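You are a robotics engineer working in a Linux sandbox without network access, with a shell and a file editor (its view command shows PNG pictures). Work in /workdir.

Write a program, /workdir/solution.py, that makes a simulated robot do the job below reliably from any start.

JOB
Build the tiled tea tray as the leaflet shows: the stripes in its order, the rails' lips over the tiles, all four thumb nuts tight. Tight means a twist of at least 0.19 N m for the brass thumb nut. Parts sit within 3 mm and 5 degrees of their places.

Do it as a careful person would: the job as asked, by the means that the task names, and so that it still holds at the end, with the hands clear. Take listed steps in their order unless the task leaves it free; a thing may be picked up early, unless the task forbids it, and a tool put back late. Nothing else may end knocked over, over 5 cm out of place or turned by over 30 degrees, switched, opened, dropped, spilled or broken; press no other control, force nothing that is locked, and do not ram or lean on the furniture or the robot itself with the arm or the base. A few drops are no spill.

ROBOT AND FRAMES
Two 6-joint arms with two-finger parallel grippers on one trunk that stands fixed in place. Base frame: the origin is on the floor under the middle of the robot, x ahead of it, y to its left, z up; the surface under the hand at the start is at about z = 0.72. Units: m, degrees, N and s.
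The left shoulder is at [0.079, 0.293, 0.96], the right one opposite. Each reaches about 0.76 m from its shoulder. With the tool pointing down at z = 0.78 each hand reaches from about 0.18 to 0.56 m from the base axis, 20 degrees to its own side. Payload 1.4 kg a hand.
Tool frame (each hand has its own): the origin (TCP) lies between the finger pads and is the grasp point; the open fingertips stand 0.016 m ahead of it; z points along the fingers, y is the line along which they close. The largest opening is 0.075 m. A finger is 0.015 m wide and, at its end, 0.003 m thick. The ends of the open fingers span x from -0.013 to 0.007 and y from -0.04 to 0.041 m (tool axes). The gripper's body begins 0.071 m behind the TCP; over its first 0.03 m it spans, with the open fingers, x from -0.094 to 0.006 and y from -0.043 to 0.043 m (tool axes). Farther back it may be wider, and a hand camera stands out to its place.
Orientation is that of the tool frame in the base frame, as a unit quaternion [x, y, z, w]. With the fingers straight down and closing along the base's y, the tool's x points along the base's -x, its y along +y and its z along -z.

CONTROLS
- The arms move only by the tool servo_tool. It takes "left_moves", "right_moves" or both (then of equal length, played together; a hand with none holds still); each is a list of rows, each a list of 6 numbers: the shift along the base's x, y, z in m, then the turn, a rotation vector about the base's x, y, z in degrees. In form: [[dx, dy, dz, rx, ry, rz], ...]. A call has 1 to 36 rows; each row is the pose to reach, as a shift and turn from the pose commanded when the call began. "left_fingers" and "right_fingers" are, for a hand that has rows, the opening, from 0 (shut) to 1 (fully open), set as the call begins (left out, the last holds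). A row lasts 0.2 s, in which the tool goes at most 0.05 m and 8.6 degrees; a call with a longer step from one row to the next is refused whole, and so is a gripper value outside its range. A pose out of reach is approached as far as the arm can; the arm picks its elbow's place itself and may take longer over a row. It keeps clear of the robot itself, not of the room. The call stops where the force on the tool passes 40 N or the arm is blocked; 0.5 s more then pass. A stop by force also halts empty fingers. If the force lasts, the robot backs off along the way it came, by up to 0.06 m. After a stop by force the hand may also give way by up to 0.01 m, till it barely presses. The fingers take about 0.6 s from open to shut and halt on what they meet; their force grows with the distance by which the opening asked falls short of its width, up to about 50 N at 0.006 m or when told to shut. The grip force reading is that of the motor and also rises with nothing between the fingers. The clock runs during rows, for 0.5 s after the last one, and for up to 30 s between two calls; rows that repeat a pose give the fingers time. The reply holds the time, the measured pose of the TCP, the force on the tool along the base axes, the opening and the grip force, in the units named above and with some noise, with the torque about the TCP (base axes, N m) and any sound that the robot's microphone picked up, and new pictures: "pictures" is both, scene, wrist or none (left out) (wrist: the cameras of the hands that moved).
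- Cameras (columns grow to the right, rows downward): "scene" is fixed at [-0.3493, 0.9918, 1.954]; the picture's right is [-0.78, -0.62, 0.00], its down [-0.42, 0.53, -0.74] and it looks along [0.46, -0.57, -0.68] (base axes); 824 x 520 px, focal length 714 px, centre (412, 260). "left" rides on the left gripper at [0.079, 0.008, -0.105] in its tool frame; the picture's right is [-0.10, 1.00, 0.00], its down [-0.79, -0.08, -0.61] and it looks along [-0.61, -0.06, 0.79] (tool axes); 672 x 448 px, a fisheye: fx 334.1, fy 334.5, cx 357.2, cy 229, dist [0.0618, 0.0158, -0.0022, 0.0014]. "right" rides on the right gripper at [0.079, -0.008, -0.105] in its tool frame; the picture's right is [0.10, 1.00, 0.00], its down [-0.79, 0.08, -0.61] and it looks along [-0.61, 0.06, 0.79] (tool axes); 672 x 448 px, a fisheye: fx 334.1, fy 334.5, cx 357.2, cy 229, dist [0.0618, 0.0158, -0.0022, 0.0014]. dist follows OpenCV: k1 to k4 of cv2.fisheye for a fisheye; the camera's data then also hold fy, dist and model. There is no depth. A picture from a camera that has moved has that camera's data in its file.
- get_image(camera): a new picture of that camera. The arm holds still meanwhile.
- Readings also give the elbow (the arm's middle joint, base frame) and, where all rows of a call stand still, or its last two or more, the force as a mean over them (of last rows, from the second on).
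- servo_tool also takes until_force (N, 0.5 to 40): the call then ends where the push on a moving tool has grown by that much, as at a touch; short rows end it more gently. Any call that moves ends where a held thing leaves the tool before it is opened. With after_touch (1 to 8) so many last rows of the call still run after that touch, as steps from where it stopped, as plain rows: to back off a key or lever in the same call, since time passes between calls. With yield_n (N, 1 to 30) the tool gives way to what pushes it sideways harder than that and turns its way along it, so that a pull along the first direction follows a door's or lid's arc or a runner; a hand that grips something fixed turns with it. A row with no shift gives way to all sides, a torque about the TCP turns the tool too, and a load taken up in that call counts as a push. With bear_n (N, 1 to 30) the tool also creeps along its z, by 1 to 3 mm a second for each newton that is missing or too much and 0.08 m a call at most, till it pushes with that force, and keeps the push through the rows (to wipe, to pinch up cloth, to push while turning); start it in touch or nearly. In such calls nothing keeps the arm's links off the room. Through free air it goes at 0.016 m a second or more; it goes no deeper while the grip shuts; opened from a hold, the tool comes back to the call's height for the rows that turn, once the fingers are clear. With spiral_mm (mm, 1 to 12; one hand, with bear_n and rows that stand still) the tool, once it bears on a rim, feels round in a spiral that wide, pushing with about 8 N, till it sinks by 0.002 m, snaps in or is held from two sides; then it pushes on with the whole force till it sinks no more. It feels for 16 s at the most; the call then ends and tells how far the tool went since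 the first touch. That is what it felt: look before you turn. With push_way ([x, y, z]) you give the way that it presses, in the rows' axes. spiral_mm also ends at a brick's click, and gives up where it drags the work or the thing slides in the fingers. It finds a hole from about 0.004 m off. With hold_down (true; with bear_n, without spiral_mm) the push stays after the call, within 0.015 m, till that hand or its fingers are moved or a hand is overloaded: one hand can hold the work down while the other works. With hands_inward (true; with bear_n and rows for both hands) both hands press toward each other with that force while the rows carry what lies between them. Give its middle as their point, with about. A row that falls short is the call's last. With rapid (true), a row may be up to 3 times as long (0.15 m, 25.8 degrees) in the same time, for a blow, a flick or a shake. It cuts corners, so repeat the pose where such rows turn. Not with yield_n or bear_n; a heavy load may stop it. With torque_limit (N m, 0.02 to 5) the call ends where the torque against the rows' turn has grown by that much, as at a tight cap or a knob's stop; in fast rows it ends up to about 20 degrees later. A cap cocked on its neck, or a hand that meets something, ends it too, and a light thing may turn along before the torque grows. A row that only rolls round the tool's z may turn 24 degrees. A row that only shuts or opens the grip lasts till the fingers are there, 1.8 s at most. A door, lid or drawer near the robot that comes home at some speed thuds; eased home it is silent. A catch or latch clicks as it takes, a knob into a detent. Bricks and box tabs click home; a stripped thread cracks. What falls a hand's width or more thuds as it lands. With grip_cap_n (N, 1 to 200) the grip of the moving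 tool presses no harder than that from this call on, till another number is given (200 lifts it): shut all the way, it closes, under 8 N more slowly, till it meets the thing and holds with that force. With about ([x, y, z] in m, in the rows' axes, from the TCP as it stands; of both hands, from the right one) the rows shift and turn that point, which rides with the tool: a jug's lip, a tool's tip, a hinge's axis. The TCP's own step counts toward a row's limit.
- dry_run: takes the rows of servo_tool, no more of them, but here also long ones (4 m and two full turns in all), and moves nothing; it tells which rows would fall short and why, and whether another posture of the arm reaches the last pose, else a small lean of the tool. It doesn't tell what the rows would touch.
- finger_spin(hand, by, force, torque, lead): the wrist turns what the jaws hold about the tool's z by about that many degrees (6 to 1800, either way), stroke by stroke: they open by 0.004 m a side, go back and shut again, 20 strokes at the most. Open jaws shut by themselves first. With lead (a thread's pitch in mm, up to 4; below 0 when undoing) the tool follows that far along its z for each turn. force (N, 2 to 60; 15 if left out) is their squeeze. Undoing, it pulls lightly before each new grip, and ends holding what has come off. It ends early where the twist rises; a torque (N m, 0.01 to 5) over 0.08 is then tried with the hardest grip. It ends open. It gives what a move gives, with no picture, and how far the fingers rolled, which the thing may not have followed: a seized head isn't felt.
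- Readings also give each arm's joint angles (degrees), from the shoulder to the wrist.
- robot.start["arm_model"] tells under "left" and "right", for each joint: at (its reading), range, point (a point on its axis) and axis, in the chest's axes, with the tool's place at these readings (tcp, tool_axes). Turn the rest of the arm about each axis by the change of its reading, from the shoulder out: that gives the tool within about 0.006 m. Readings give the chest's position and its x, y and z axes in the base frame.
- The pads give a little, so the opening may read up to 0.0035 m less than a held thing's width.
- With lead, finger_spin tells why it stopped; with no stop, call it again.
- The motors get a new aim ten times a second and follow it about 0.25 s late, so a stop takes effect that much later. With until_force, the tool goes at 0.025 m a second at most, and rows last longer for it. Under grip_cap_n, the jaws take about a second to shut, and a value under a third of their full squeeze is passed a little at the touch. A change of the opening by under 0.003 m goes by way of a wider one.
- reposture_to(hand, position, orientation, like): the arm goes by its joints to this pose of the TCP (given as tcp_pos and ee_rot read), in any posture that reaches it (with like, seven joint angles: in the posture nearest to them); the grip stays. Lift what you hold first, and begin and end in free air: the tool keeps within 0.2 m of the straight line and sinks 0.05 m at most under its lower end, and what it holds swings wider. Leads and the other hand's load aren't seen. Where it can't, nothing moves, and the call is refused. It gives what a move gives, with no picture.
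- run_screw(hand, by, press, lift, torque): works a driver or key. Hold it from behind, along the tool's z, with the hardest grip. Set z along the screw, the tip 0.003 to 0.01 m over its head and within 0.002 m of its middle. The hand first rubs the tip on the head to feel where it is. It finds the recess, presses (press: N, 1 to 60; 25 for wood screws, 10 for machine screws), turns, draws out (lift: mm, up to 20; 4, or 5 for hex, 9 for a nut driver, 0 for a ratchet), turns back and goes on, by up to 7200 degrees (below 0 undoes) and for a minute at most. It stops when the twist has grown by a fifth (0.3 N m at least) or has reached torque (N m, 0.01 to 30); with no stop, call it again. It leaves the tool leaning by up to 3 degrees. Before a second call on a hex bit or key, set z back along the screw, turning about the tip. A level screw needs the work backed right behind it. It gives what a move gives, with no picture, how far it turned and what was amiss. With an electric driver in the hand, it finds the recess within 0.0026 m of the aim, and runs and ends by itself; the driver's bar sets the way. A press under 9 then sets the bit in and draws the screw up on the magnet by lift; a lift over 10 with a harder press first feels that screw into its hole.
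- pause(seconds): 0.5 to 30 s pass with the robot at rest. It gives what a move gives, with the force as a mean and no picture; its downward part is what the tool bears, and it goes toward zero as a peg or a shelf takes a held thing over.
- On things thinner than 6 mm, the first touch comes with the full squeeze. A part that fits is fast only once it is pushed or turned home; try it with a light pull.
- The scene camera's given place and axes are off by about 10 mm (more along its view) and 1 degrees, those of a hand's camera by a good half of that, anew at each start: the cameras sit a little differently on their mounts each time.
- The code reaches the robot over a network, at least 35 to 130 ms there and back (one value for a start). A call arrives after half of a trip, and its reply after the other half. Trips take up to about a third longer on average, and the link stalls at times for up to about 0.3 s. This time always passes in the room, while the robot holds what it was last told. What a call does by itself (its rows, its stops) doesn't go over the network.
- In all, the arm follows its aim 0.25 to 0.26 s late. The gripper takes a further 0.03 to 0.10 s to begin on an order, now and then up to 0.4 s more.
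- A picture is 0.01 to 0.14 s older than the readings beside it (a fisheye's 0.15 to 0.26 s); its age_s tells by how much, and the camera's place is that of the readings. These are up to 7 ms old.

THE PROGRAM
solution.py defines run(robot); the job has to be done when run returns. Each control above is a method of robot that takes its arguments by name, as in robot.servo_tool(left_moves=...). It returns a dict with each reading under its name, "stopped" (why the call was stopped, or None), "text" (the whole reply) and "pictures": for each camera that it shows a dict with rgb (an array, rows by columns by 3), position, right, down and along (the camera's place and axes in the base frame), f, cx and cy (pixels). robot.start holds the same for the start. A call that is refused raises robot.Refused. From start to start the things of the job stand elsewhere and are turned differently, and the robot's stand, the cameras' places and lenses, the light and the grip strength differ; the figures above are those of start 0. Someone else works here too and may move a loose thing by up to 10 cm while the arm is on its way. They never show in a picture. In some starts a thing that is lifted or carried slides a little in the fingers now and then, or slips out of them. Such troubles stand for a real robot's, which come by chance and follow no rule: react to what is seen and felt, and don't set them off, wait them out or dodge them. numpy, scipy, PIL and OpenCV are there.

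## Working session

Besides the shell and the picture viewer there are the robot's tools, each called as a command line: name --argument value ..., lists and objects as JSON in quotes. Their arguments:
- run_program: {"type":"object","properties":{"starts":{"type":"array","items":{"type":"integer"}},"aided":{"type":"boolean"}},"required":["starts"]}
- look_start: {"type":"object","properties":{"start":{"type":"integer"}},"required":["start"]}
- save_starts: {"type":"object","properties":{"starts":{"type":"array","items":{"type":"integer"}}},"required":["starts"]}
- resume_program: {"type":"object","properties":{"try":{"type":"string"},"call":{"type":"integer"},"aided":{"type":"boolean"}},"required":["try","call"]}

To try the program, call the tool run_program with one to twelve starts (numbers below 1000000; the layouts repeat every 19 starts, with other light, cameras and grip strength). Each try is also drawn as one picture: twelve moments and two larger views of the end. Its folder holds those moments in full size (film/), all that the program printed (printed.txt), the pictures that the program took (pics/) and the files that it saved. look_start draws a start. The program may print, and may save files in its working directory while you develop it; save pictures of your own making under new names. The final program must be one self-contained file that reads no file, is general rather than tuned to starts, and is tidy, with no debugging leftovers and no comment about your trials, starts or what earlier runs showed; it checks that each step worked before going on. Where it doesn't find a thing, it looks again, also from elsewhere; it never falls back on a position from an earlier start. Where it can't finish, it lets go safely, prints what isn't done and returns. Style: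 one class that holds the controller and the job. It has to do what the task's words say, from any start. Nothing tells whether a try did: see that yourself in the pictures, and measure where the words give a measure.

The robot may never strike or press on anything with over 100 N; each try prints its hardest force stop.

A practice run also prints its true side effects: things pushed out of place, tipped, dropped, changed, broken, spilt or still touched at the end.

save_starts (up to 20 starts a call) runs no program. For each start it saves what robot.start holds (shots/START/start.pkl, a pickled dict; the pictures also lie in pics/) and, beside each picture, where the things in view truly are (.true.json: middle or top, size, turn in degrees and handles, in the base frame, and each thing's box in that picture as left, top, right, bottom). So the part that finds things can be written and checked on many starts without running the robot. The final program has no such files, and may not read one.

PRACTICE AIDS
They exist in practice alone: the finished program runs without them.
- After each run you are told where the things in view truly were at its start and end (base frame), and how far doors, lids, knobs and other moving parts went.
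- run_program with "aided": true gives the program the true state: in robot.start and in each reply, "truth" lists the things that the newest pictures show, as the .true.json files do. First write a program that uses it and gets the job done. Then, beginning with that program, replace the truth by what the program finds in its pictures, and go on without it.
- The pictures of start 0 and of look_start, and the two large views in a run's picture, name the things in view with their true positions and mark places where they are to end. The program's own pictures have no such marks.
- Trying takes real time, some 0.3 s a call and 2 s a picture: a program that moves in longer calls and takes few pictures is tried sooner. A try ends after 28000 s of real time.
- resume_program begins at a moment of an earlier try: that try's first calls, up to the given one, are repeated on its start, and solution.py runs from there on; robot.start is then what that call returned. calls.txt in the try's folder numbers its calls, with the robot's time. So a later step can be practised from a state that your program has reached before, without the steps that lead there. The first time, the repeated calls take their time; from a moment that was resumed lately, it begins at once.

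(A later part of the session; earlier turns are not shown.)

```bash
cd /workdir && cat src/e_touch.py src/f_controller.py
```

```text
# ---------------------------------------------------------------- grips
# A grip is the tool's pose in the part's frame.

GRIP_DEPTH = {'tile': 0.0045, 'rail': 0.0055, 'bar': 0.006, 'nut': 0.008}
HOVER, PLAY = 0.026, 0.0055


def grip_width(part):
    return part.size[1] + 0.005 * (part.kind == 'rail')


def symmetries(part):
    """The turns after which the part looks the same."""
    return about(2, np.linspace(0, 2 * np.pi, {'rail': 1, 'nut': 24}.get(part.kind, 2), endpoint=False))


def grips_on(part):
    """Ways to hold a part: their poses and costs, and whether they are square enough to fit it with."""
    reach, best = {'tile': (0.06, -0.02), 'rail': (0.1, -0.085), 'bar': (0.06, -0.025), 'nut': (0, 0)}[part.kind]
    skews = {'tile': (0, -14, 14, -28, 28), 'rail': (0, 180)}.get(part.kind, (0,))
    width, poses, costs, square = grip_width(part), [], [], []
    for tilt, lean, skew in itertools.product((0, 8, 16, 24, 32), (0, -7, 7, -14, 14), skews):
        slope = width * abs(np.sin(lean * DEG))
        if slope < 0.0045:
            pose = tool_pose((0, 0, 0), skew * DEG, tilt * DEG, lean * DEG)
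            straight = lean == 0 and skew % 180 == 0
            depth = GRIP_DEPTH[part.kind] if straight else min(part.size[2] - 0.002, 0.008)
            height = part.size[2] - depth + 0.003 * np.sin(tilt * DEG) + slope / 2 + PLAY * abs(np.sin(lean * DEG))
            for offset in np.arange(-reach, reach + MM, 0.01):
                tip = (offset * np.sign(np.cos(skew * DEG)), (width - part.size[1]) / 2, height)
                pose[:3, 3] = tip - TIP * pose[:3, 2]
                poses.append(pose.copy())
                costs.append(((offset - best) / 0.04) ** 2 + (tilt / 20) ** 2
                             + abs(lean) / 6 + abs(wrap(skew, 180)) / 7)
                square.append(straight and tilt <= {'tile': 24, 'nut': 0}.get(part.kind, 16))
    return Record(poses=np.array(poses), costs=np.array(costs), square=np.array(square))


def hand_points(gap):
    """Points on the hand's lower faces, in the tool's frame: of the fingertips, and of the rest."""
    z = np.r_[TIP:0.003:-0.003, 0.0:-0.066:-0.005]
    thickness, back = np.interp(z, FINGER_Z, FINGER_THICKNESS), np.interp(z, FINGER_Z, FINGER_BACK)
    front = np.full_like(z, FINGER_FRONT)
    fingers = np.vstack([np.c_[x, side * (gap / 2 + y), z] for side in (-1, 1) for x, y in (
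        (front, thickness), (back, 0 * z + MM), ((front + back) / 2, thickness * 0.6))])
    body = ground_grid((-0.094, -0.05), (0.01, 0.051), -0.068, 0.0125).reshape(-1, 3)
    camera = ground_grid((0.03, -0.02), (0.111, 0.021), -0.088, 0.02).reshape(-1, 3)
    return fingers[fingers[:, 2] > 0.002], np.vstack([fingers[fingers[:, 2] <= 0.002], body, camera])


def hand_clear(tools, gap, things):
    """For a stack of tool poses: whether the hand stays clear of the things and the table."""
    clear = np.ones(len(tools), bool)
    for points, beside, above in zip(hand_points(gap), (0.0012, 0.004), (0.0004, 0.003)):
        if clear.any():
            world = (points @ tools[clear, :3, :3].transpose(0, 2, 1) + tools[clear, None, :3, 3]).reshape(-1, 3)
            low = world[:, 2] < TABLE + CLUTTER_HEIGHT + above
            free = ~low
            free[low] = world[low, 2] > ground_height(world[low], things, beside) + above
            clear[clear] = free.reshape(-1, len(points)).all(1)
    return clear


def footprint(part, margin=0.0):
    """Points all over the underside of a part, in its frame."""
    half = np.array([part.size[0], grip_width(part)]) / 2 + margin
    xs, ys = (np.linspace(-h, h, int(h / 0.002) + 2) for h in half)
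    return np.stack(np.broadcast_arrays(xs[:, None], ys + (grip_width(part) - part.size[1]) / 2, 0.0), -1).reshape(-1, 3)


def level_spot(part, x, y, yaw, things):
    """The pose in which the part would lie level there, with room round it, or None."""
    pose = flat_pose(x, y, 0, yaw)
    spots = footprint(part, 0.009)
    heights = ground_height(apply(pose, spots), things)
    pose[2, 3] = heights.max()
    carried = spots[heights > pose[2, 3] - 0.001, :2]
    needed = np.minimum(part.size[:2] * (0.25, 0.4) + 0.004, 0.06) if part.kind != 'nut' else part.size[:2] / 2
    if (carried.max(0) > needed).all() and (carried.min(0) < -needed).all() and len(carried) > 0.4 * len(spots):
        return pose
    return None


def push_poses(part, point, way, tip_height):
    """Tool poses, with their costs, in which the shut fingers touch the part's side at that point,
    ready to push it that way."""
    options = list(itertools.product(np.arange(0, 360, 15), (0, 12, 24, 34), (0, -15, 15, -30, 30, -45, 45)))
    heading = np.arctan2(way[1], way[0])
    poses = np.array([tool_pose((0, 0, 0), heading + yaw * DEG, tilt * DEG, lean * DEG) for yaw, tilt, lean in options])
    fingers = np.vstack(hand_points(0.0))
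    fingers = fingers[fingers[:, 2] > -0.03] @ poses[:, :3, :3].transpose(0, 2, 1)
    poses[:, 2, 3] = tip_height - fingers[..., 2].min(1)
    below = fingers[..., 2] + poses[:, None, 2, 3] < point[2] + 0.001
    foremost = fingers[np.arange(len(poses)), np.where(below, fingers @ way, -1).argmax(1)]
    middle = (fingers * below[..., None]).sum(1) / below.sum(1)[:, None]
    poses[:, :2, 3] = (point - middle - ((foremost - middle) @ way)[:, None] * way)[:, :2]
    yaw, tilt, lean = np.array(options).T
    return poses, (tilt / 20) ** 2 + (lean / 20) ** 2 + np.abs(np.sin(2 * yaw * DEG)) + 2 * np.maximum(np.cos(yaw * DEG), 0)

class TrayBuilder:
    """The controller of both arms, and the job.  A step that goes wrong raises RuntimeError."""

    def __init__(self, robot):
        self.robot, self.arms, self.workers = robot, {}, []
        self.board, self.parts, self.mats, self.clutter, self.lost = None, [], [], [], None
        for side, way in zip(SIDES, (1, -1)):
            picture = robot.start['pictures'][side]
            arm = Record(side=side, way=way, foot=rigid((0.06, 0.3 * way, robot.start['chest position'][2])),
                         errors=np.zeros(len(ARM_ERRORS)), fix=np.eye(4), wood=wood_colour(picture),
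                         held=None, grip=None, parked=False)
            self.take_readings(arm, robot.start)
            arm.command, arm.mount = arm.read, inverse(arm.read) @ camera_pose(picture)
            self.arms[side] = arm

    # ------------------------------------------------------------ moving

    def take_readings(self, arm, reply):
        arm.read = quaternion_pose(reply[f'{arm.side}_tcp_pos'], reply[f'{arm.side}_ee_rot'])
        arm.gap, arm.force = reply[f'{arm.side}_finger_gap'], np.array(reply[f'{arm.side}_force'])

    def tool(self, arm):
        """Where the tool truly is."""
        return arm.fix @ true_tool(arm.foot, arm.errors, arm.read)

    def reading_for(self, arm, tool):
        return arm.foot @ forward(joints_for(arm.foot, arm.errors, inverse(arm.fix) @ tool)[0])

    def room(self, arm, tools):
        """How far the joints stay from their limits at these tool poses."""
        return np.minimum(*map(joint_room, joints_for(arm.foot, arm.errors, tools)))

    def servo(self, arm, commands, gap=None, picture=False, may_stop=False, **options):
        """Plays commanded poses, in as many calls as they need."""
        if gap is not None:
            options[f'{arm.side}_fingers'] = float(np.clip(gap / 0.075, 0, 1))
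        while commands:
            steps = [difference(pose, arm.command) for pose in commands[:36]]
            count = next((i for i, step in enumerate(steps) if norm(step[3:]) > 150 * DEG), len(steps))
            options[f'{arm.side}_moves'] = [(step / np.repeat([1, DEG], 3)).tolist() for step in steps[:count]]
            if picture and count == len(commands):
                options['pictures'] = 'wrist'
            reply = self.robot.servo_tool(**options)
            self.take_readings(arm, reply)
            arm.command, commands = commands[count - 1], commands[count:]
            if reply['stopped'] or 'out of reach' in reply['text']:
                arm.command = arm.read
            dbg_servo(self, arm, reply)  #dbg
            if reply['stopped']:
                if may_stop:
                    break
                raise RuntimeError(f'the {arm.side} hand was stopped')
        return reply

    def move(self, arm, *goals, pace=1.0, rest=1, **options):
        """Takes the tool through true poses, resting so many rows at the last."""
        commands, to_foot = [arm.command], inverse(arm.foot)
        for goal in goals:
            if self.room(arm, inverse(arm.fix) @ goal) < -6 * DEG:
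                raise RuntimeError(f'a place is out of the {arm.side} hand\'s reach')
            rows = path_between(to_foot @ commands[-1], to_foot @ self.reading_for(arm, goal), pace)
            commands += [arm.foot @ row for row in rows + rows[-1:]]
        arm.parked = arm.parked and not goals
        commands = commands[1:-1] + commands[-1:] * rest
        return self.servo(arm, commands, **options)

    def correct(self, arm, goal, **options):
        """Adds to the command what the tool still lacks of the goal, against the joints' friction."""
        step = difference(goal, self.tool(arm))
        step /= max(1, norm(step[:3]) / 0.02, norm(step[3:]) / (4 * DEG))
        return self.servo(arm, [nudged(arm.command, step)] * 2, **options)

    def safe_height(self, arm):
        """The height of the TCP at which the hand and its load pass over everything."""
        tops = [apply(thing.pose, thing.boxes[:, 1])[:, 2].max() for thing in self.things() if thing is not arm.held]
        return max(tops, default=TABLE + 0.1) + TIP + (0.028 if arm.held else 0.02)

    def lifted(self, arm, pose, height):
        """The pose raised to that height, and drawn in as far as the arm needs for it."""
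        pose = rigid(max(height - pose[2, 3], 0) * UP) @ pose
        inward = unit(np.r_[arm.foot[:2, 3] - pose[:2, 3], 0])
        options = np.array([rigid(inward * distance) @ pose for distance in np.arange(0, 0.15, 0.005)])
        return options[np.argmax(self.room(arm, options) > -2 * DEG)]

    def travel(self, arm, goal, **options):
        """Goes up, across and down to the goal, with the other arm out of the way."""
        for other in self.arms.values():
            if other is not arm:
                self.park(other)
        here, height = self.tool(arm), self.safe_height(arm)
        if norm(difference(goal, here)[:2]) > 0.08:
            arm.fix = np.eye(4)
            here = self.tool(arm)
        return self.move(arm, self.lifted(arm, here, height), self.lifted(arm, goal, height), goal, **options)

    def park(self, arm):
        if not arm.parked:
            azimuth, height = arm.way * 42 * DEG, TABLE + 0.23
            place = arm.foot[:3, 3] + 0.27 * about(2, azimuth)[:3, 0]
            here = self.tool(arm)
            self.move(arm, self.lifted(arm, here, self.safe_height(arm)),
                      tool_pose((*(arm.foot[:2, 3] + (0.27, 0)), height), 0, 10 * DEG),
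                      tool_pose((*place[:2], height), azimuth, 10 * DEG))
            arm.parked = True

    def distance(self, arm, pose):
        return norm(pose[:2, 3] - arm.foot[:2, 3])

    def things(self):
        return [self.board, *self.parts] if self.board else []

    # ------------------------------------------------------------ surveying

    def viewpoint(self, arm, target, yaw, tilt, distance):
        """A tool pose from which the camera sees the target, turned by yaw from the arm's heading."""
        outward = unit(np.r_[target[:2] - arm.foot[:2, 3], 0])
        for back in np.r_[np.arange(0, 0.3, 0.01), -np.arange(0, 0.3, 0.01)]:
            pose = tool_pose((0, 0, 0), np.arctan2(outward[1], outward[0]) + yaw, tilt)
            sight = pose[:3, :3] @ (-np.sin(17 * DEG), 0, np.cos(17 * DEG))
            pose[:3, 3] = target - distance * sight - pose[:3, :3] @ arm.mount[:3, 3] - back * outward
            pose[2, 3] = max(pose[2, 3], self.safe_height(arm) + 0.02)
            if self.room(arm, pose) > (3 if arm.errors.any() else 9) * DEG and norm(pose[:2, 3] - arm.foot[:2, 3]) > 0.17:
                return pose
        return None

    def view_of(self, arm, reply):
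        tool = self.tool(arm)
        view = make_view(reply['pictures'][arm.side], tool @ arm.mount, arm.wood)
        mask_hand(view, tool, arm.gap)
        return view

    def sight_board(self):
        """Finds the board roughly: in the first pictures, else in new ones from other places."""
        pictures = self.robot.start['pictures']
        views = [make_view(pictures['scene'], camera_pose(pictures['scene']), wood_colour(pictures['scene']))]
        views += [self.view_of(arm, self.robot.start) for arm in self.arms.values()]
        for side, y in (('right', -0.1), ('left', 0.1), ('right', -0.4), ('left', 0.4), (None, None)):
            pose = find_board(views, flat_pose(0.42, 0, 0, 0), (0.33, 0.75))
            if pose is not None:
                self.board = make_part('board', pose=pose)
                return
            if side:
                arm = self.arms[side]
                goal = self.viewpoint(arm, np.array([0.42, y, TABLE]), 0, 10 * DEG, 0.34)
                views = [self.view_of(arm, self.travel(arm, goal, rest=3, picture=True))]
        raise RuntimeError('the board is not to be seen')

    def photograph(self, arm, targets, gap):
        """Pictures of (place on the board's plane, yaw, tilt, distance), each with its readings."""
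        shots = []
        for place, yaw, tilt, distance in targets:
            goal = self.viewpoint(arm, apply(self.board.pose, (*place, 0)), yaw * DEG, tilt * DEG, distance)
            if goal is not None:
                reply = self.travel(arm, goal, rest=3, gap=gap, picture=True)
                shots.append(Record(arm=arm, read=arm.read, gap=arm.gap, picture=reply['pictures'][arm.side]))
        return shots

    def develop(self, shot):
        arm = shot.arm
        tool = true_tool(arm.foot, arm.errors, shot.read)
        view = make_view(shot.picture, tool @ arm.mount, arm.wood)
        mask_hand(view, tool, shot.gap)
        return view

    def calibrate(self, arm, sightings):
        """Measures where the arm's camera sits and how its readings err, on pictures of the board."""
        shots = self.photograph(arm, [((0, 0), arm.way * yaw, tilt, distance) for yaw, tilt, distance in (
            (0, 10, 0.34), (50, 15, 0.31), (90, 8, 0.28), (20, 32, 0.31), (-10, 3, 0.25), (-45, 12, 0.29),
            (-85, 25, 0.29))], 0.075)
        arm.wood = np.median([wood_colour(shot.picture) for shot in shots], 0)
        mean = dict(shots[0].picture, rgb=np.mean([shot.picture['rgb'] for shot in shots], 0, np.float32))
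        arm.mount, share = fit_mount(make_view(mean, arm.mount, arm.wood), np.mean([shot.gap for shot in shots]))
        dbg('mount', arm.side, share)  #dbg
        waiting = shots
        for spread in (1.0, 0.3, 1.5):
            for shot in waiting:
                view = self.develop(shot)
                shot.weight, clear = lock_on_board(view, self.board, spread * freedom_of(25, 25, 25, 4, 4, 4))
                dbg('lock', arm.side, clear)  #dbg
                if clear > 0.6:
                    shot.on_board = inverse(self.board.pose) @ view.pose
                    sightings.append(shot)
                    self.fit_errors(sightings)
            waiting = [shot for shot in waiting if not hasattr(shot, 'on_board')]
        return len(shots) - len(waiting) >= 4 and share > 0.5

    def fit_errors(self, sightings):
        """Fits both arms' errors and the board's place to the cameras' poses as seen on the board."""
        size, origin = len(ARM_ERRORS), self.board.pose
        scatter = np.diag(np.repeat([0.6 * MM, 0.15 * DEG], 3) ** 2)
        whiten = [np.linalg.cholesky(np.linalg.inv(np.linalg.inv(shot.weight) + scatter)).T for shot in sightings]

        def misfit(x, shots):
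            board = nudged(origin, np.r_[x[-3:-1], 0, 0, 0, x[-1]])
            errors = dict(zip(SIDES, (x[:size], x[size:-3])))
            return np.array([difference(board @ shot.on_board, true_tool(
                shot.arm.foot, errors[shot.arm.side], shot.read) @ shot.arm.mount) for shot in shots])

        x = np.r_[self.arms['left'].errors, self.arms['right'].errors, 0, 0, 0]
        spread = np.r_[ARM_ERRORS, ARM_ERRORS, 0.05, 0.05, 0.2]
        for _ in range(2):
            misfits, information, pull = misfit(x, sightings), np.diag(spread ** -2), -x / spread ** 2
            for shot, matrix, base in zip(sightings, whiten, misfits):
                first = size * SIDES.index(shot.arm.side)
                rows = np.zeros((6, len(x)))
                for k in [*range(first, first + size), -3, -2, -1]:
                    rows[:, k] = matrix @ (base - misfit(x + 1e-5 * np.eye(len(x))[k], [shot])[0]) / 1e-5
                trust = 1 / np.sqrt(1 + (norm(matrix @ base) / 5) ** 2)
                information += trust * rows.T @ rows
                pull += trust * rows.T @ matrix @ base
            x = x + np.linalg.solve(information, pull)
        self.arms['left'].errors, self.arms['right'].errors = x[:size], x[size:-3]
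        self.board.pose = nudged(origin, np.r_[x[-3:-1], 0, 0, 0, x[-1]])
        dbg_fit(misfit(x, sightings))  #dbg

    def survey(self):
        """Calibrates the arms on the board, then finds the mats and the kit's parts around it."""
        self.sight_board()
        self.workers = [arm for arm in self.arms.values() if self.distance(arm, self.board.pose) < 0.68]
        sightings, shots = [], []
        for arm in reversed(self.workers):
            if not self.calibrate(arm, sightings) and not self.calibrate(arm, sightings):
                raise RuntimeError(f'the {arm.side} camera does not make out the board')
            for side in (-arm.way,) if len(self.workers) > 1 else (1, -1):
                shots += self.photograph(arm, [((side * u, v), side * yaw, 12, 0.29) for u, v, yaw in (
                    (0.10, 0.22, -25), (0.30, 0.20, 30), (0.40, 0.08, -30), (0.36, -0.06, 20), (0.27, -0.08, -20))], 0)
        dbg_save(self, 'shots', sightings, shots)  #dbg
        self.take_stock(sightings, shots)

    def take_stock(self, sightings, shots):
        """Finds the mats and the parts in the survey's pictures, and refines the calibration on them."""
        shots, board = sightings + shots, self.board
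        views = [self.develop(shot) for shot in shots]
        for _ in range(2):
            plan = plan_view(views, board.pose @ rigid((0, 0.11, 0)), (0.64, 0.31))
            self.mats = find_mats(plan)
            self.parts += find_parts(views, plan, self.missing(), self.things(), self.mats)
            for part in self.parts:
                fit_loose(best_views(views, part.pose[:3, 3]), part, [board, *self.mats], [], 1.5, 5)
            weights = align_views(views, board, self.parts)
        self.clutter = find_clutter(plan, board, self.things() + self.mats)
        for shot, view, weight in zip(shots, views, weights):
            shot.on_board, shot.weight = inverse(board.pose) @ view.pose, weight
        to_board = inverse(board.pose)
        self.fit_errors(shots)
        for thing in self.parts + self.mats + self.clutter:
            thing.pose = board.pose @ to_board @ thing.pose
        for part in self.parts:
            settle_part(part, self.others(part))
        dbg('stock', len(self.parts), 'missing', self.missing())  #dbg
        return views, plan  #dbg

    def missing(self):
        names = list(KIT)
        for part in self.parts:
            names.remove((part.kind, part.colour))
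        return names
```

```bash
cd /workdir && cat src/g_handling.py src/h_job.py
```

```text
    # ------------------------------------------------------------ looking

    def others(self, *parts):
        """Everything that the hand could meet, apart from those parts."""
        return without(self.things() + self.mats + self.clutter, *parts, *(arm.held for arm in self.arms.values()))

    def over_board(self, pose, margin=0.0):
        return (np.abs(apply(inverse(self.board.pose), pose[:3, 3])[:2]) < self.board.size[:2] / 2 + margin).all()

    def look(self, arm, reply=None, focus=None, at_board=None):
        """Corrects the tool's pose on a picture, and measures the held part and the parts nearby.
        The focus is a part that may lie a few millimetres off; it gets its merit noted."""
        view = self.view_of(arm, reply or self.move(arm, rest=2, picture=True))
        old = self.tool(arm)  #dbg
        if arm.held:
            self.fit_held(arm, view)
            mask_part(view, arm.held)
        tool = self.tool(arm)
        at_board = self.over_board(focus.pose if focus else tool, 0.01) if at_board is None else at_board
        pivot = np.r_[tool[:2, 3], TABLE + 0.02]
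        around = [thing for thing in self.things() if thing is not arm.held
                  and norm(thing.pose[:3, 3] - pivot) < 0.2 + thing.size[0] / 2 + (thing is self.board)]
        near = [thing for thing in around if self.over_board(thing.pose) == at_board]
        anchors = [thing for thing in near if thing.play < 0.5 or not at_board]
        freedom = freedom_of(2, 2, 1.2, 0.3, 0.3, 0.4)
        edges = list(filter(None, (measure(view, thing, without(around, thing), 12) for thing in anchors)))
        if edges:
            view.pose = nudged(view.pose, -search_step(edges, pivot, freedom, 12), pivot)
        if at_board:
            polish([view], anchors, [(view, freedom, pivot)], without(around, *anchors), (2.0, 1.2))
        if focus:
            focus.merit = fit_loose([view], focus, self.others(focus), without(around, focus), 2.0, 12)
            settle_part(focus, self.others(focus))
        movable = [part for part in near if part.play > 0]
        before = [part.pose for part in movable]
        free = [(view, freedom, pivot)] + [(part, part_freedom(part), part.pose[:3, 3].copy()) for part in movable]
        polish([view], near, free, without(around, *near), (2.0, 1.3, 1.0))
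        for part, pose in zip(movable, before):
            if part is not focus and (part.play < 0.5 or clearness([view], part, without(around, part)) < 0.5):
                part.pose = pose
        arm.fix = view.pose @ inverse(true_tool(arm.foot, arm.errors, arm.read) @ arm.mount)
        if at_board:
            self.follow_board(arm, view)
        if arm.held:
            arm.held.pose = self.tool(arm) @ arm.grip
        dbg_look(self, arm, view, old, focus, around)  #dbg
        return view

    def follow_board(self, arm, view):
        """A correction that is larger than the arm's errors means that the board has slid."""
        raw = true_tool(arm.foot, arm.errors, arm.read)
        step = difference(raw, self.tool(arm)) * (1, 1, 0, 0, 0, 1)
        if norm(step[:2]) > 0.003 or abs(step[5]) > 0.8 * DEG:
            slide = nudged(np.eye(4), 0.7 * step, self.tool(arm)[:3, 3])
            dbg('board slid', mmdeg(step))  #dbg
            for thing in [thing for thing in self.things() if self.over_board(thing.pose)] + [view]:
                thing.pose = slide @ thing.pose
            arm.fix = slide @ arm.fix

    def fit_held(self, arm, view):
        """Measures how the held part sits in the fingers: as it was gripped, or else as it has slid."""
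        part, tool = arm.held, self.tool(arm)
        pivot, turns, tries = apply(tool, (0, 0, TIP - 0.003)), part.kind != 'nut', []
        for grip, slide, swing, reach in ((arm.first_grip, 1.2, 1.0, 9), (arm.grip, 5.0, 5.0, 24)):
            part.pose = tool @ grip
            shift_to_edges([view], part, [], freedom_of(slide, 0.3, 0.4 * slide, 0, swing, 0.4 * turns, axes=part.pose), reach, pivot)
            freedom = freedom_of(1.2, 0.3, 0.5, 0.2, 0.8, 0.4 * turns, axes=part.pose)
            polish([view], [part], [(part, freedom, pivot)])
            tries.append((clearness([view], part, []) - 0.08 * len(tries), part.pose))
            if tries[0][0] > 0.65:
                break
        part.merit, part.pose = max(tries, key=lambda attempt: attempt[0])
        arm.grip = inverse(tool) @ part.pose

    # ------------------------------------------------------------ planning

    def strain(self, arm, part, pose, grips, opening=None, turns=None):
        """What each grip costs the arm on the part at that pose (infinite where it can't be had), and
        the best turn of the part for it.  With an opening, the hand must also stay clear of things."""
        turns = symmetries(part) if turns is None else turns
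        tools = pose @ turns[:, None] @ grips
        room = np.minimum(self.room(arm, tools), self.room(arm, rigid(HOVER * UP) @ tools) + 3 * DEG)
        joints = joints_for(arm.foot, arm.errors, tools)[0]
        costs = np.where(room > 1.5 * DEG, np.maximum(1 - room / (12 * DEG), 0) * 2 + (joints[..., 5] / 2) ** 2, np.inf)
        if opening is not None:
            open_to = np.isfinite(costs)
            costs[open_to] += np.where(hand_clear(tools[open_to], opening, self.others(part)), 0, np.inf)
        return costs.min(0), turns[costs.argmin(0)]

    def carries(self, arm, part, start, goal, grips, careful=True):
        """The cheapest way for the arm to take the part from one pose to another, or None."""
        opening = grip_width(part) + 2 * PLAY if careful else None
        costs, turns = self.strain(arm, part, start, grips.poses, opening)
        good = np.flatnonzero(np.isfinite(costs))
        if not len(good):
            return None
        more, last = self.strain(arm, part, goal, grips.poses[good], opening and opening - PLAY)
        total = grips.costs[good] + costs[good] + more
        best = total.argmin()
        if np.isinf(total[best]):
            return None
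        return Record(arm=arm, cost=total[best], turn=turns[good[best]], grip=grips.poses[good[best]], last=last[best])

    def cheapest(self, part, start, goal, grips, careful=True):
        plans = [self.carries(arm, part, start, goal, grips, careful) for arm in self.workers]
        return min(filter(None, plans), key=lambda plan: plan.cost, default=None)

    def staging_spots(self, part):
        """Level poses on the board where the part may be put down for a new grip."""
        things, spots = self.others(part), []
        yaws = (0,) if part.kind == 'nut' else np.arange(0, 2 * np.pi / len(symmetries(part)), 15 * DEG)
        for u, v, yaw in itertools.product(np.arange(-0.1, 0.11, 0.025), (-0.035, 0, 0.035), yaws):
            spot = level_spot(part, *apply(self.board.pose, (u, v, 0))[:2], yaw_of(self.board.pose) + yaw, things)
            if spot is not None and spot[2, 3] < TABLE + FLOOR + TILE_HEIGHT + 0.002:
                spots.append(spot)
        return spots

    def plan_carry(self, part, goal):
        """The next carry on the part's way to the goal: there at once, or to a spot for a new grip."""
        grips = grips_on(part)
        square = Record(poses=grips.poses[grips.square], costs=grips.costs[grips.square])
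        direct = self.cheapest(part, part.pose, goal, square)
        if direct:
            direct.spot = None
            if direct.cost < 4.5:
                return direct
        opening = grip_width(part) + 2 * PLAY
        costs = np.min([self.strain(arm, part, part.pose, grips.poses, opening)[0] for arm in self.workers], 0) + grips.costs
        order = np.argsort(costs)[:min(np.isfinite(costs).sum(), 80)]
        if not len(order):
            return None
        first, routes = Record(poses=grips.poses[order], costs=grips.costs[order]), []
        for spot in self.staging_spots(part):
            legs = [self.cheapest(part, part.pose, spot, first, False), self.cheapest(part, spot, goal, square, False)]
            if all(legs):
                routes.append((legs[0].cost + legs[1].cost + 6 * norm((spot - self.board.pose)[:2, 3]), spot))
        for cost, spot in sorted(routes, key=lambda route: route[0])[:20]:
            if direct and direct.cost < cost + 2.5:
                break
            plan = self.cheapest(part, part.pose, spot, first)
            if plan and self.cheapest(part, spot, goal, square):
                plan.spot = spot
                return plan
        return direct

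    # ------------------------------------------------------------ picking and putting

    def pick(self, part, plan):
        """Grips the part as planned and lifts it clear."""
        arm, width = plan.arm, grip_width(part)

        def grasp(height=0.0):
            return rigid(height * UP) @ part.pose @ plan.turn @ plan.grip

        self.look(arm, self.travel(arm, grasp(HOVER), gap=width + 2 * PLAY, rest=3, picture=True), part)
        if part.merit < 0.3:
            self.lost = part
            raise RuntimeError(f'the {part.kind} is not where it was')
        self.move(arm, grasp(0.012), grasp(), pace=0.4, rest=2)
        for _ in range(3):
            step = difference(grasp(), self.tool(arm))
            if norm(step[:2]) < 0.0012 and abs(step[2]) < 0.0005:
                break
            self.correct(arm, grasp())
        self.move(arm, gap=0, rest=3)
        dbg('gripped', name_of(part), 'gap', arm.gap / MM, 'of', width / MM)  #dbg
        if not width - 0.004 < arm.gap < width + 0.012:
            self.lost = part
            raise RuntimeError(f'the fingers missed the {part.kind}')
        planned = inverse(plan.turn @ plan.grip)
        arm.first_grip = nudged(planned, difference(inverse(self.tool(arm)) @ part.pose, planned) * (1, 0, 1, 0, 1, 0))
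        arm.held, arm.grip, part.fitted, part.play = part, arm.first_grip, False, 1.5
        self.move(arm, rigid(0.015 * UP) @ self.tool(arm), pace=0.25)

    def offer(self, arm, place, height=0.0):
        """The tool's pose that holds the part so high over a place on the board."""
        return rigid(height * UP) @ self.board.pose @ place @ inverse(arm.grip)

    def miss(self, part, place, height=0.0):
        """How far a part is from so high over its place: shifts and turns along its own axes."""
        return difference(inverse(rigid(height * UP) @ self.board.pose @ place) @ part.pose, np.eye(4))

    def bring(self, arm, place, height):
        """Carries the held part to so high over the place, and looks."""
        self.look(arm, self.travel(arm, self.offer(arm, place, height), rest=3, picture=True), at_board=True)

    def release(self, arm, place, play=PLAY, rise=HOVER):
        """Lets go over the place, lifts the hand and measures where the part has come to lie."""
        part, arm.held = arm.held, None
        self.move(arm, gap=grip_width(part) + 2 * play, rest=2)
        part.pose = flat_pose(*part.pose[:2, 3], TABLE + place[2, 3], yaw_of(part.pose))
        self.look(arm, self.move(arm, rigid(rise * UP) @ self.tool(arm), pace=0.5, rest=3, picture=True), part)

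    def stage(self, arm, place):
        """Lays the held part down on the board."""
        self.bring(arm, place, 0.015)
        self.move(arm, self.offer(arm, place, 0.0005), pace=0.2, rest=2)
        self.release(arm, place)

    def fetch(self, part, place, height=0.0):
        """Gets the part into a hand that can hold it so high over its place on the board.
        Returns that arm and the place, turned as the part will lie."""
        for _ in range(3):
            plan = self.plan_carry(part, rigid(height * UP) @ self.board.pose @ place)
            if plan is None:
                raise RuntimeError(f'the {part.kind} is out of reach')
            dbg_plan(part, plan)  #dbg
            turn, spot = plan.last @ inverse(plan.turn), plan.spot
            spot = None if spot is None else inverse(self.board.pose) @ spot @ turn
            self.pick(part, plan)
            if spot is None:
                return plan.arm, place @ turn
            self.stage(plan.arm, spot)
        raise RuntimeError(f'no grip on the {part.kind} serves')

    def line_up(self, arm, place, height, tolerance, tries=6):
        """Holds the part so high over its place, as exactly as pictures tell."""
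        lever = arm.held.size[0] / 2 * (arm.held.kind != 'nut')
        for index in range(tries):
            off = self.miss(arm.held, place, height)
            dbg('line_up', mmdeg(off))  #dbg
            worst = max(abs(off[0]), abs(off[1]) + 0.7 * lever * abs(off[5]), (abs(off[2]) + 0.5 * lever * abs(off[4])) / 2.5)
            if worst < tolerance * (1 + 0.12 * index):
                return True
            self.look(arm, self.correct(arm, self.offer(arm, place, height), picture=True), at_board=True)
        return False

    def plan_push(self, part, point, way, distance, tip_height):
        """The cheapest arm and tool pose with which to push the part from that point, or None."""
        poses, costs = push_poses(part, point, way, tip_height)
        path = [rigid(way * along + UP * up) for along, up in ((-PLAY, 0), (distance, 0), (distance / 2, 0), (-PLAY, 0.016))]
        plans = []
        for arm in self.workers:
            room = np.min([self.room(arm, shift @ poses) for shift in path], 0)
            total = np.where(room > DEG, costs + 2 * np.maximum(1 - room / (12 * DEG), 0), np.inf)
            good = np.argsort(total)[:min(40, np.isfinite(total).sum())]
            for shift in path[:3]:
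                good = good[hand_clear(shift @ poses[good], 0.0, self.others(part))]
            plans += [Record(arm=arm, pose=poses[index], cost=total[index]) for index in good[:1]]
        return min(plans, key=lambda plan: plan.cost, default=None)

    def push(self, part, point, way, distance, tip_height):
        """Pushes a part with the shut fingers; the point is on its upper edge."""
        plan = self.plan_push(part, point, way, distance, tip_height)
        if plan is None:
            raise RuntimeError(f'the fingers can not get at the {part.kind}')
        arm, touch = plan.arm, inverse(part.pose) @ plan.pose
        dbg('PUSH', name_of(part), arm.side, point * 1000, way, distance / MM, 'cost', plan.cost)  #dbg

        def at(along, up=0.0):
            return rigid(way * along + UP * up) @ part.pose @ touch

        self.look(arm, self.travel(arm, at(-PLAY, 0.016), gap=0, rest=3, picture=True), part)
        self.move(arm, at(-PLAY), pace=0.25, rest=2)
        self.correct(arm, at(-PLAY))
        self.move(arm, at(distance), pace=0.15, rest=2)
        self.correct(arm, at(distance))
        self.move(arm, at(distance - 0.004), at(distance - 0.006, 0.016), pace=0.3)
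        return arm

    # ------------------------------------------------------------ finding lost parts

    def nearest_arm(self, pose):
        return min(self.workers, key=lambda arm: self.distance(arm, pose))

    def scan(self, place, yaws=(-30, 30), distance=0.25):
        """Takes pictures of a place and finds the missing parts in them."""
        arm, views = self.nearest_arm(rigid(place)), []
        for yaw in yaws:
            goal = self.viewpoint(arm, np.r_[place[:2], TABLE], yaw * DEG, 12 * DEG, distance)
            if goal is not None:
                reply = self.travel(arm, goal, gap=0, rest=3, picture=True)
                views.append(self.look(arm, reply, at_board=self.over_board(rigid(place), 0.03)))
        if views and self.missing():
            plan = plan_view(views, rigid(place), (0.24, 0.24))
            self.parts += find_parts(views, plan, self.missing(), self.things(), self.mats)
        dbg('scan', place * 1000, 'missing', self.missing())  #dbg
        return views

    def search(self, name, near=None):
        """Looks for a missing part: where it was last, then all over the table."""
        way = -1 if name[0] == 'tile' else 1
        places = [] if near is None else [near]
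        places += list(apply(self.board.pose, [(side * u, v, 0) for side in (way, -way) for u, v in (
            (0.27, 0.22), (0.08, 0.2), (0.3, 0.04), (0.42, 0.1), (0.42, -0.06), (0.1, -0.05))]))
        for place in places:
            self.scan(place)
            if name not in self.missing():
                return
        raise RuntimeError(f'a {name[0]} is not to be found')

    def put_aside(self, arm):
        """Lays the held part on the board, where the arm gets at most easily."""
        part = arm.held
        spots = [spot @ turn for spot in self.staging_spots(part) for turn in symmetries(part)]
        tools = np.array(spots).reshape(-1, 4, 4) @ inverse(arm.grip)
        room = np.where(hand_clear(tools, grip_width(part) + 2 * PLAY, self.others()), self.room(arm, tools), -1)
        if not (room > 0).any():
            raise RuntimeError(f'there is no room to put the {part.kind} down')
        self.stage(arm, inverse(self.board.pose) @ spots[room.argmax()])

    def recover(self):
        """After a mishap: lifts and empties the hands, and finds again what fell or was not in its place."""
        for arm in self.workers:
            if arm.held and arm.gap < grip_width(arm.held) - 0.006:
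                self.lost, arm.held = arm.held, None
            if not arm.parked:
                self.move(arm, self.lifted(arm, self.tool(arm), self.safe_height(arm)), pace=0.3)
            if arm.held:
                self.put_aside(arm)
        if self.lost:
            part, self.lost = self.lost, None
            self.parts = without(self.parts, part)
            self.search((part.kind, part.colour), part.pose[:3, 3])

    # ------------------------------------------------------------ the job

    def choose(self, kind, colour=None):
        """The loose part of that kind that lies highest, or else nearest to an arm."""
        for _ in range(2):
            parts = [part for part in self.parts if (part.kind, part.colour) == (kind, colour) and not part.fitted]
            if parts:
                return min(parts, key=lambda part: self.distance(self.nearest_arm(part.pose), part.pose)
                           - (part.pose[2, 3] > TABLE + FLOOR - MM))
            self.search((kind, colour))

    def lay_tile(self, index):
        """Lets the tile down beside its neighbour, slides it to its place and drops it the last bit,
        since no finger fits between two tiles."""
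        tile = self.choose('tile', STRIPES[index])
        arm, place = self.fetch(tile, stripe_place(index), GRIP_DEPTH['tile'] + 0.002)
        aside = rigid((0.002 * (index > 0), 0, 0)) @ place
        self.bring(arm, aside, 0.02)
        drop = TILE_HEIGHT - apply(inverse(arm.grip), hand_points(arm.gap)[0])[:, 2].min() + 0.002
        self.look(arm, self.move(arm, self.offer(arm, aside, drop), pace=0.3, rest=3, picture=True), at_board=True)
        if not self.line_up(arm, place, drop, 0.6 * MM):
            dbg('NOT LINED UP')  #dbg
        self.release(arm, place, 0.003)
        dbg('TILE', index, 'drop', drop / MM, 'merit', tile.merit, mmdeg(self.miss(tile, place)))  #dbg
        tile.fitted, tile.play, tile.place = True, 0.8, place

    def inspect(self, parts):
        """Measures parts on the board from several sides, their heights and tilts too."""
        views = []
        for u, yaw in ((-0.07, -35), (-0.07, 35), (0.07, 35), (0.07, -35)):
            target = self.board.pose @ rigid((u, 0, 0))
            arm = self.nearest_arm(target)
            goal = self.viewpoint(arm, target[:3, 3], yaw * DEG, 10 * DEG, 0.22)
            if goal is not None:
                views.append(self.look(arm, self.travel(arm, goal, gap=0, rest=3, picture=True), at_board=True))
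        free = [(view, freedom_of(1, 1, 1, 0.3, 0.3, 0.3), self.board.pose[:3, 3]) for view in views]
        free += [(part, freedom_of(1.5, 1, 1, 1, 1, 0.5, axes=part.pose), part.pose[:3, 3].copy()) for part in parts]
        near = [thing for thing in self.things() if self.over_board(thing.pose)]
        polish(views, near, free, widths=(3, 2, 1.3, 1))
        for part in parts:
            part.merit = clearness(views, part, without(near, part))
            dbg('INSPECT', name_of(part), part.merit, mmdeg(self.miss(part, part.place)))  #dbg
        dbg_save(self, 'inspect', views)  #dbg

    def check_tiles(self):
        tiles = [part for part in self.parts if part.kind == 'tile' and part.fitted]
        self.inspect(tiles)
        for tile in tiles:
            tile.pose, tile.play = flat_pose(*tile.pose[:2, 3], TABLE + FLOOR, yaw_of(tile.pose)), 0.15

    def end_heights(self, part, place):
        """How high the part's two holes are over their seats."""
        holes = np.array([(way * (part.size[0] / 2 - 0.012), 0, 0) for way in (-1, 1)])
        return (apply(part.pose, holes) - apply(self.board.pose @ place, holes))[:, 2]

    def thread(self, kind, place):
        """Lowers a rail or a bar over its two studs."""
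        part = self.choose(kind)
        arm, place = self.fetch(part, place)
        top = STUD_TOP - place[2, 3]
        self.bring(arm, place, top + 0.01)
        dbg_save(self, 'over_' + kind, place)  #dbg
        for along, across in ((0, 0), (0, 0), (0, 1.5), (0, -1.5), (1.5, 0), (-1.5, 0)):
            aim = place @ rigid((along * MM, across * MM, 0))
            self.line_up(arm, aim, top + 0.003, 0.6 * MM)
            for depth in (0.002, 0.006):
                reply = self.move(arm, self.offer(arm, aim, top - depth), pace=0.06, rest=3, picture=True)
                self.look(arm, reply, at_board=True)
                heights = self.end_heights(part, place) - top + depth
                dbg('THREAD', depth / MM, mmdeg(self.miss(part, place, top - depth)), 'ends', heights / MM)  #dbg
            if heights.max() < 0.003:
                break
            reply = self.move(arm, self.offer(arm, aim, top + 0.005), pace=0.1, rest=3, picture=True)
            self.look(arm, reply, at_board=True)
        else:
            raise RuntimeError(f'the {kind} does not go over its studs')
        for height in (top / 2 - 0.002, 0.003):
            self.look(arm, self.move(arm, self.offer(arm, place, height), pace=0.1, rest=3, picture=True), at_board=True)
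            dbg('THREAD down', mmdeg(self.miss(part, place, height)))  #dbg
        self.move(arm, self.offer(arm, place, 0.0005), pace=0.1, rest=2)
        self.release(arm, place, rise=0.04)
        dbg('THREAD end', part.merit, mmdeg(self.miss(part, place)))  #dbg
        part.fitted, part.play, part.place = True, 0.4, place

    def screw(self, place):
        """Sets a nut on its stud and turns it tight."""
        nut, top = self.choose('nut'), STUD_TOP - place[2, 3]
        arm, place = self.fetch(nut, place)
        self.bring(arm, place, top + 0.01)
        dbg_save(self, 'over_nut', place)  #dbg
        self.line_up(arm, place, top + 0.002, 0.5 * MM)
        for depth in (0.002, 0.004):
            reply = self.move(arm, self.offer(arm, place, top - depth), pace=0.05, rest=3, picture=True)
            self.look(arm, reply, at_board=True)
            dbg('NUT set', depth / MM, mmdeg(self.miss(nut, place, top)))  #dbg
        dbg_save(self, 'on_nut', place)  #dbg
        arm.held = None
        for _ in range(5):
            reply = self.robot.finger_spin(hand=arm.side, by=1440, force=15, torque=0.28, lead=0.8)
            self.take_readings(arm, reply)
            arm.command = arm.read
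            dbg('SPIN', reply['text'].replace('\n', '; '))  #dbg
            self.look(arm, focus=nut, at_board=True)
            dbg('NUT', nut.merit, mmdeg(self.miss(nut, place)))  #dbg
            if _ and 'N m' in reply['text'].split('\n')[0] and 'no stop' not in reply['text']:
                dbg('maybe tight')
        self.look(arm, self.move(arm, rigid(0.03 * UP) @ self.tool(arm), rest=3, picture=True), nut)
        nut.fitted, nut.place = True, place

    def steps(self):
        steps = [(self.lay_tile, index) for index in range(len(STRIPES))] + [(self.check_tiles,)]
        steps += [(self.thread, 'rail', flat_pose(0, v * STUD_V, FRAME_TOP, np.pi * (v > 0))) for v in (-1, 1)]
        steps += [(self.thread, 'bar', flat_pose(u * STUD_U, 0, FRAME_TOP + RAIL_HEIGHT, np.pi / 2)) for u in (-1, 1)]
        return steps + [(self.screw, flat_pose(u, v, FRAME_TOP + RAIL_HEIGHT + BAR_HEIGHT, 0)) for u, v in STUDS]

    def build(self):
        self.survey()
        self.carry_on(range(21))

    def carry_on(self, indices):
        for index in indices:
            step, *arguments = self.steps()[index]
            dbg_save(self, 'step%d' % index)  #dbg
            for attempt in range(4):
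                try:
                    step(*arguments)
                    break
                except RuntimeError as error:
                    dbg('TROUBLE', index, error)  #dbg
                    if attempt == 3:
                        raise
                    self.recover()
```

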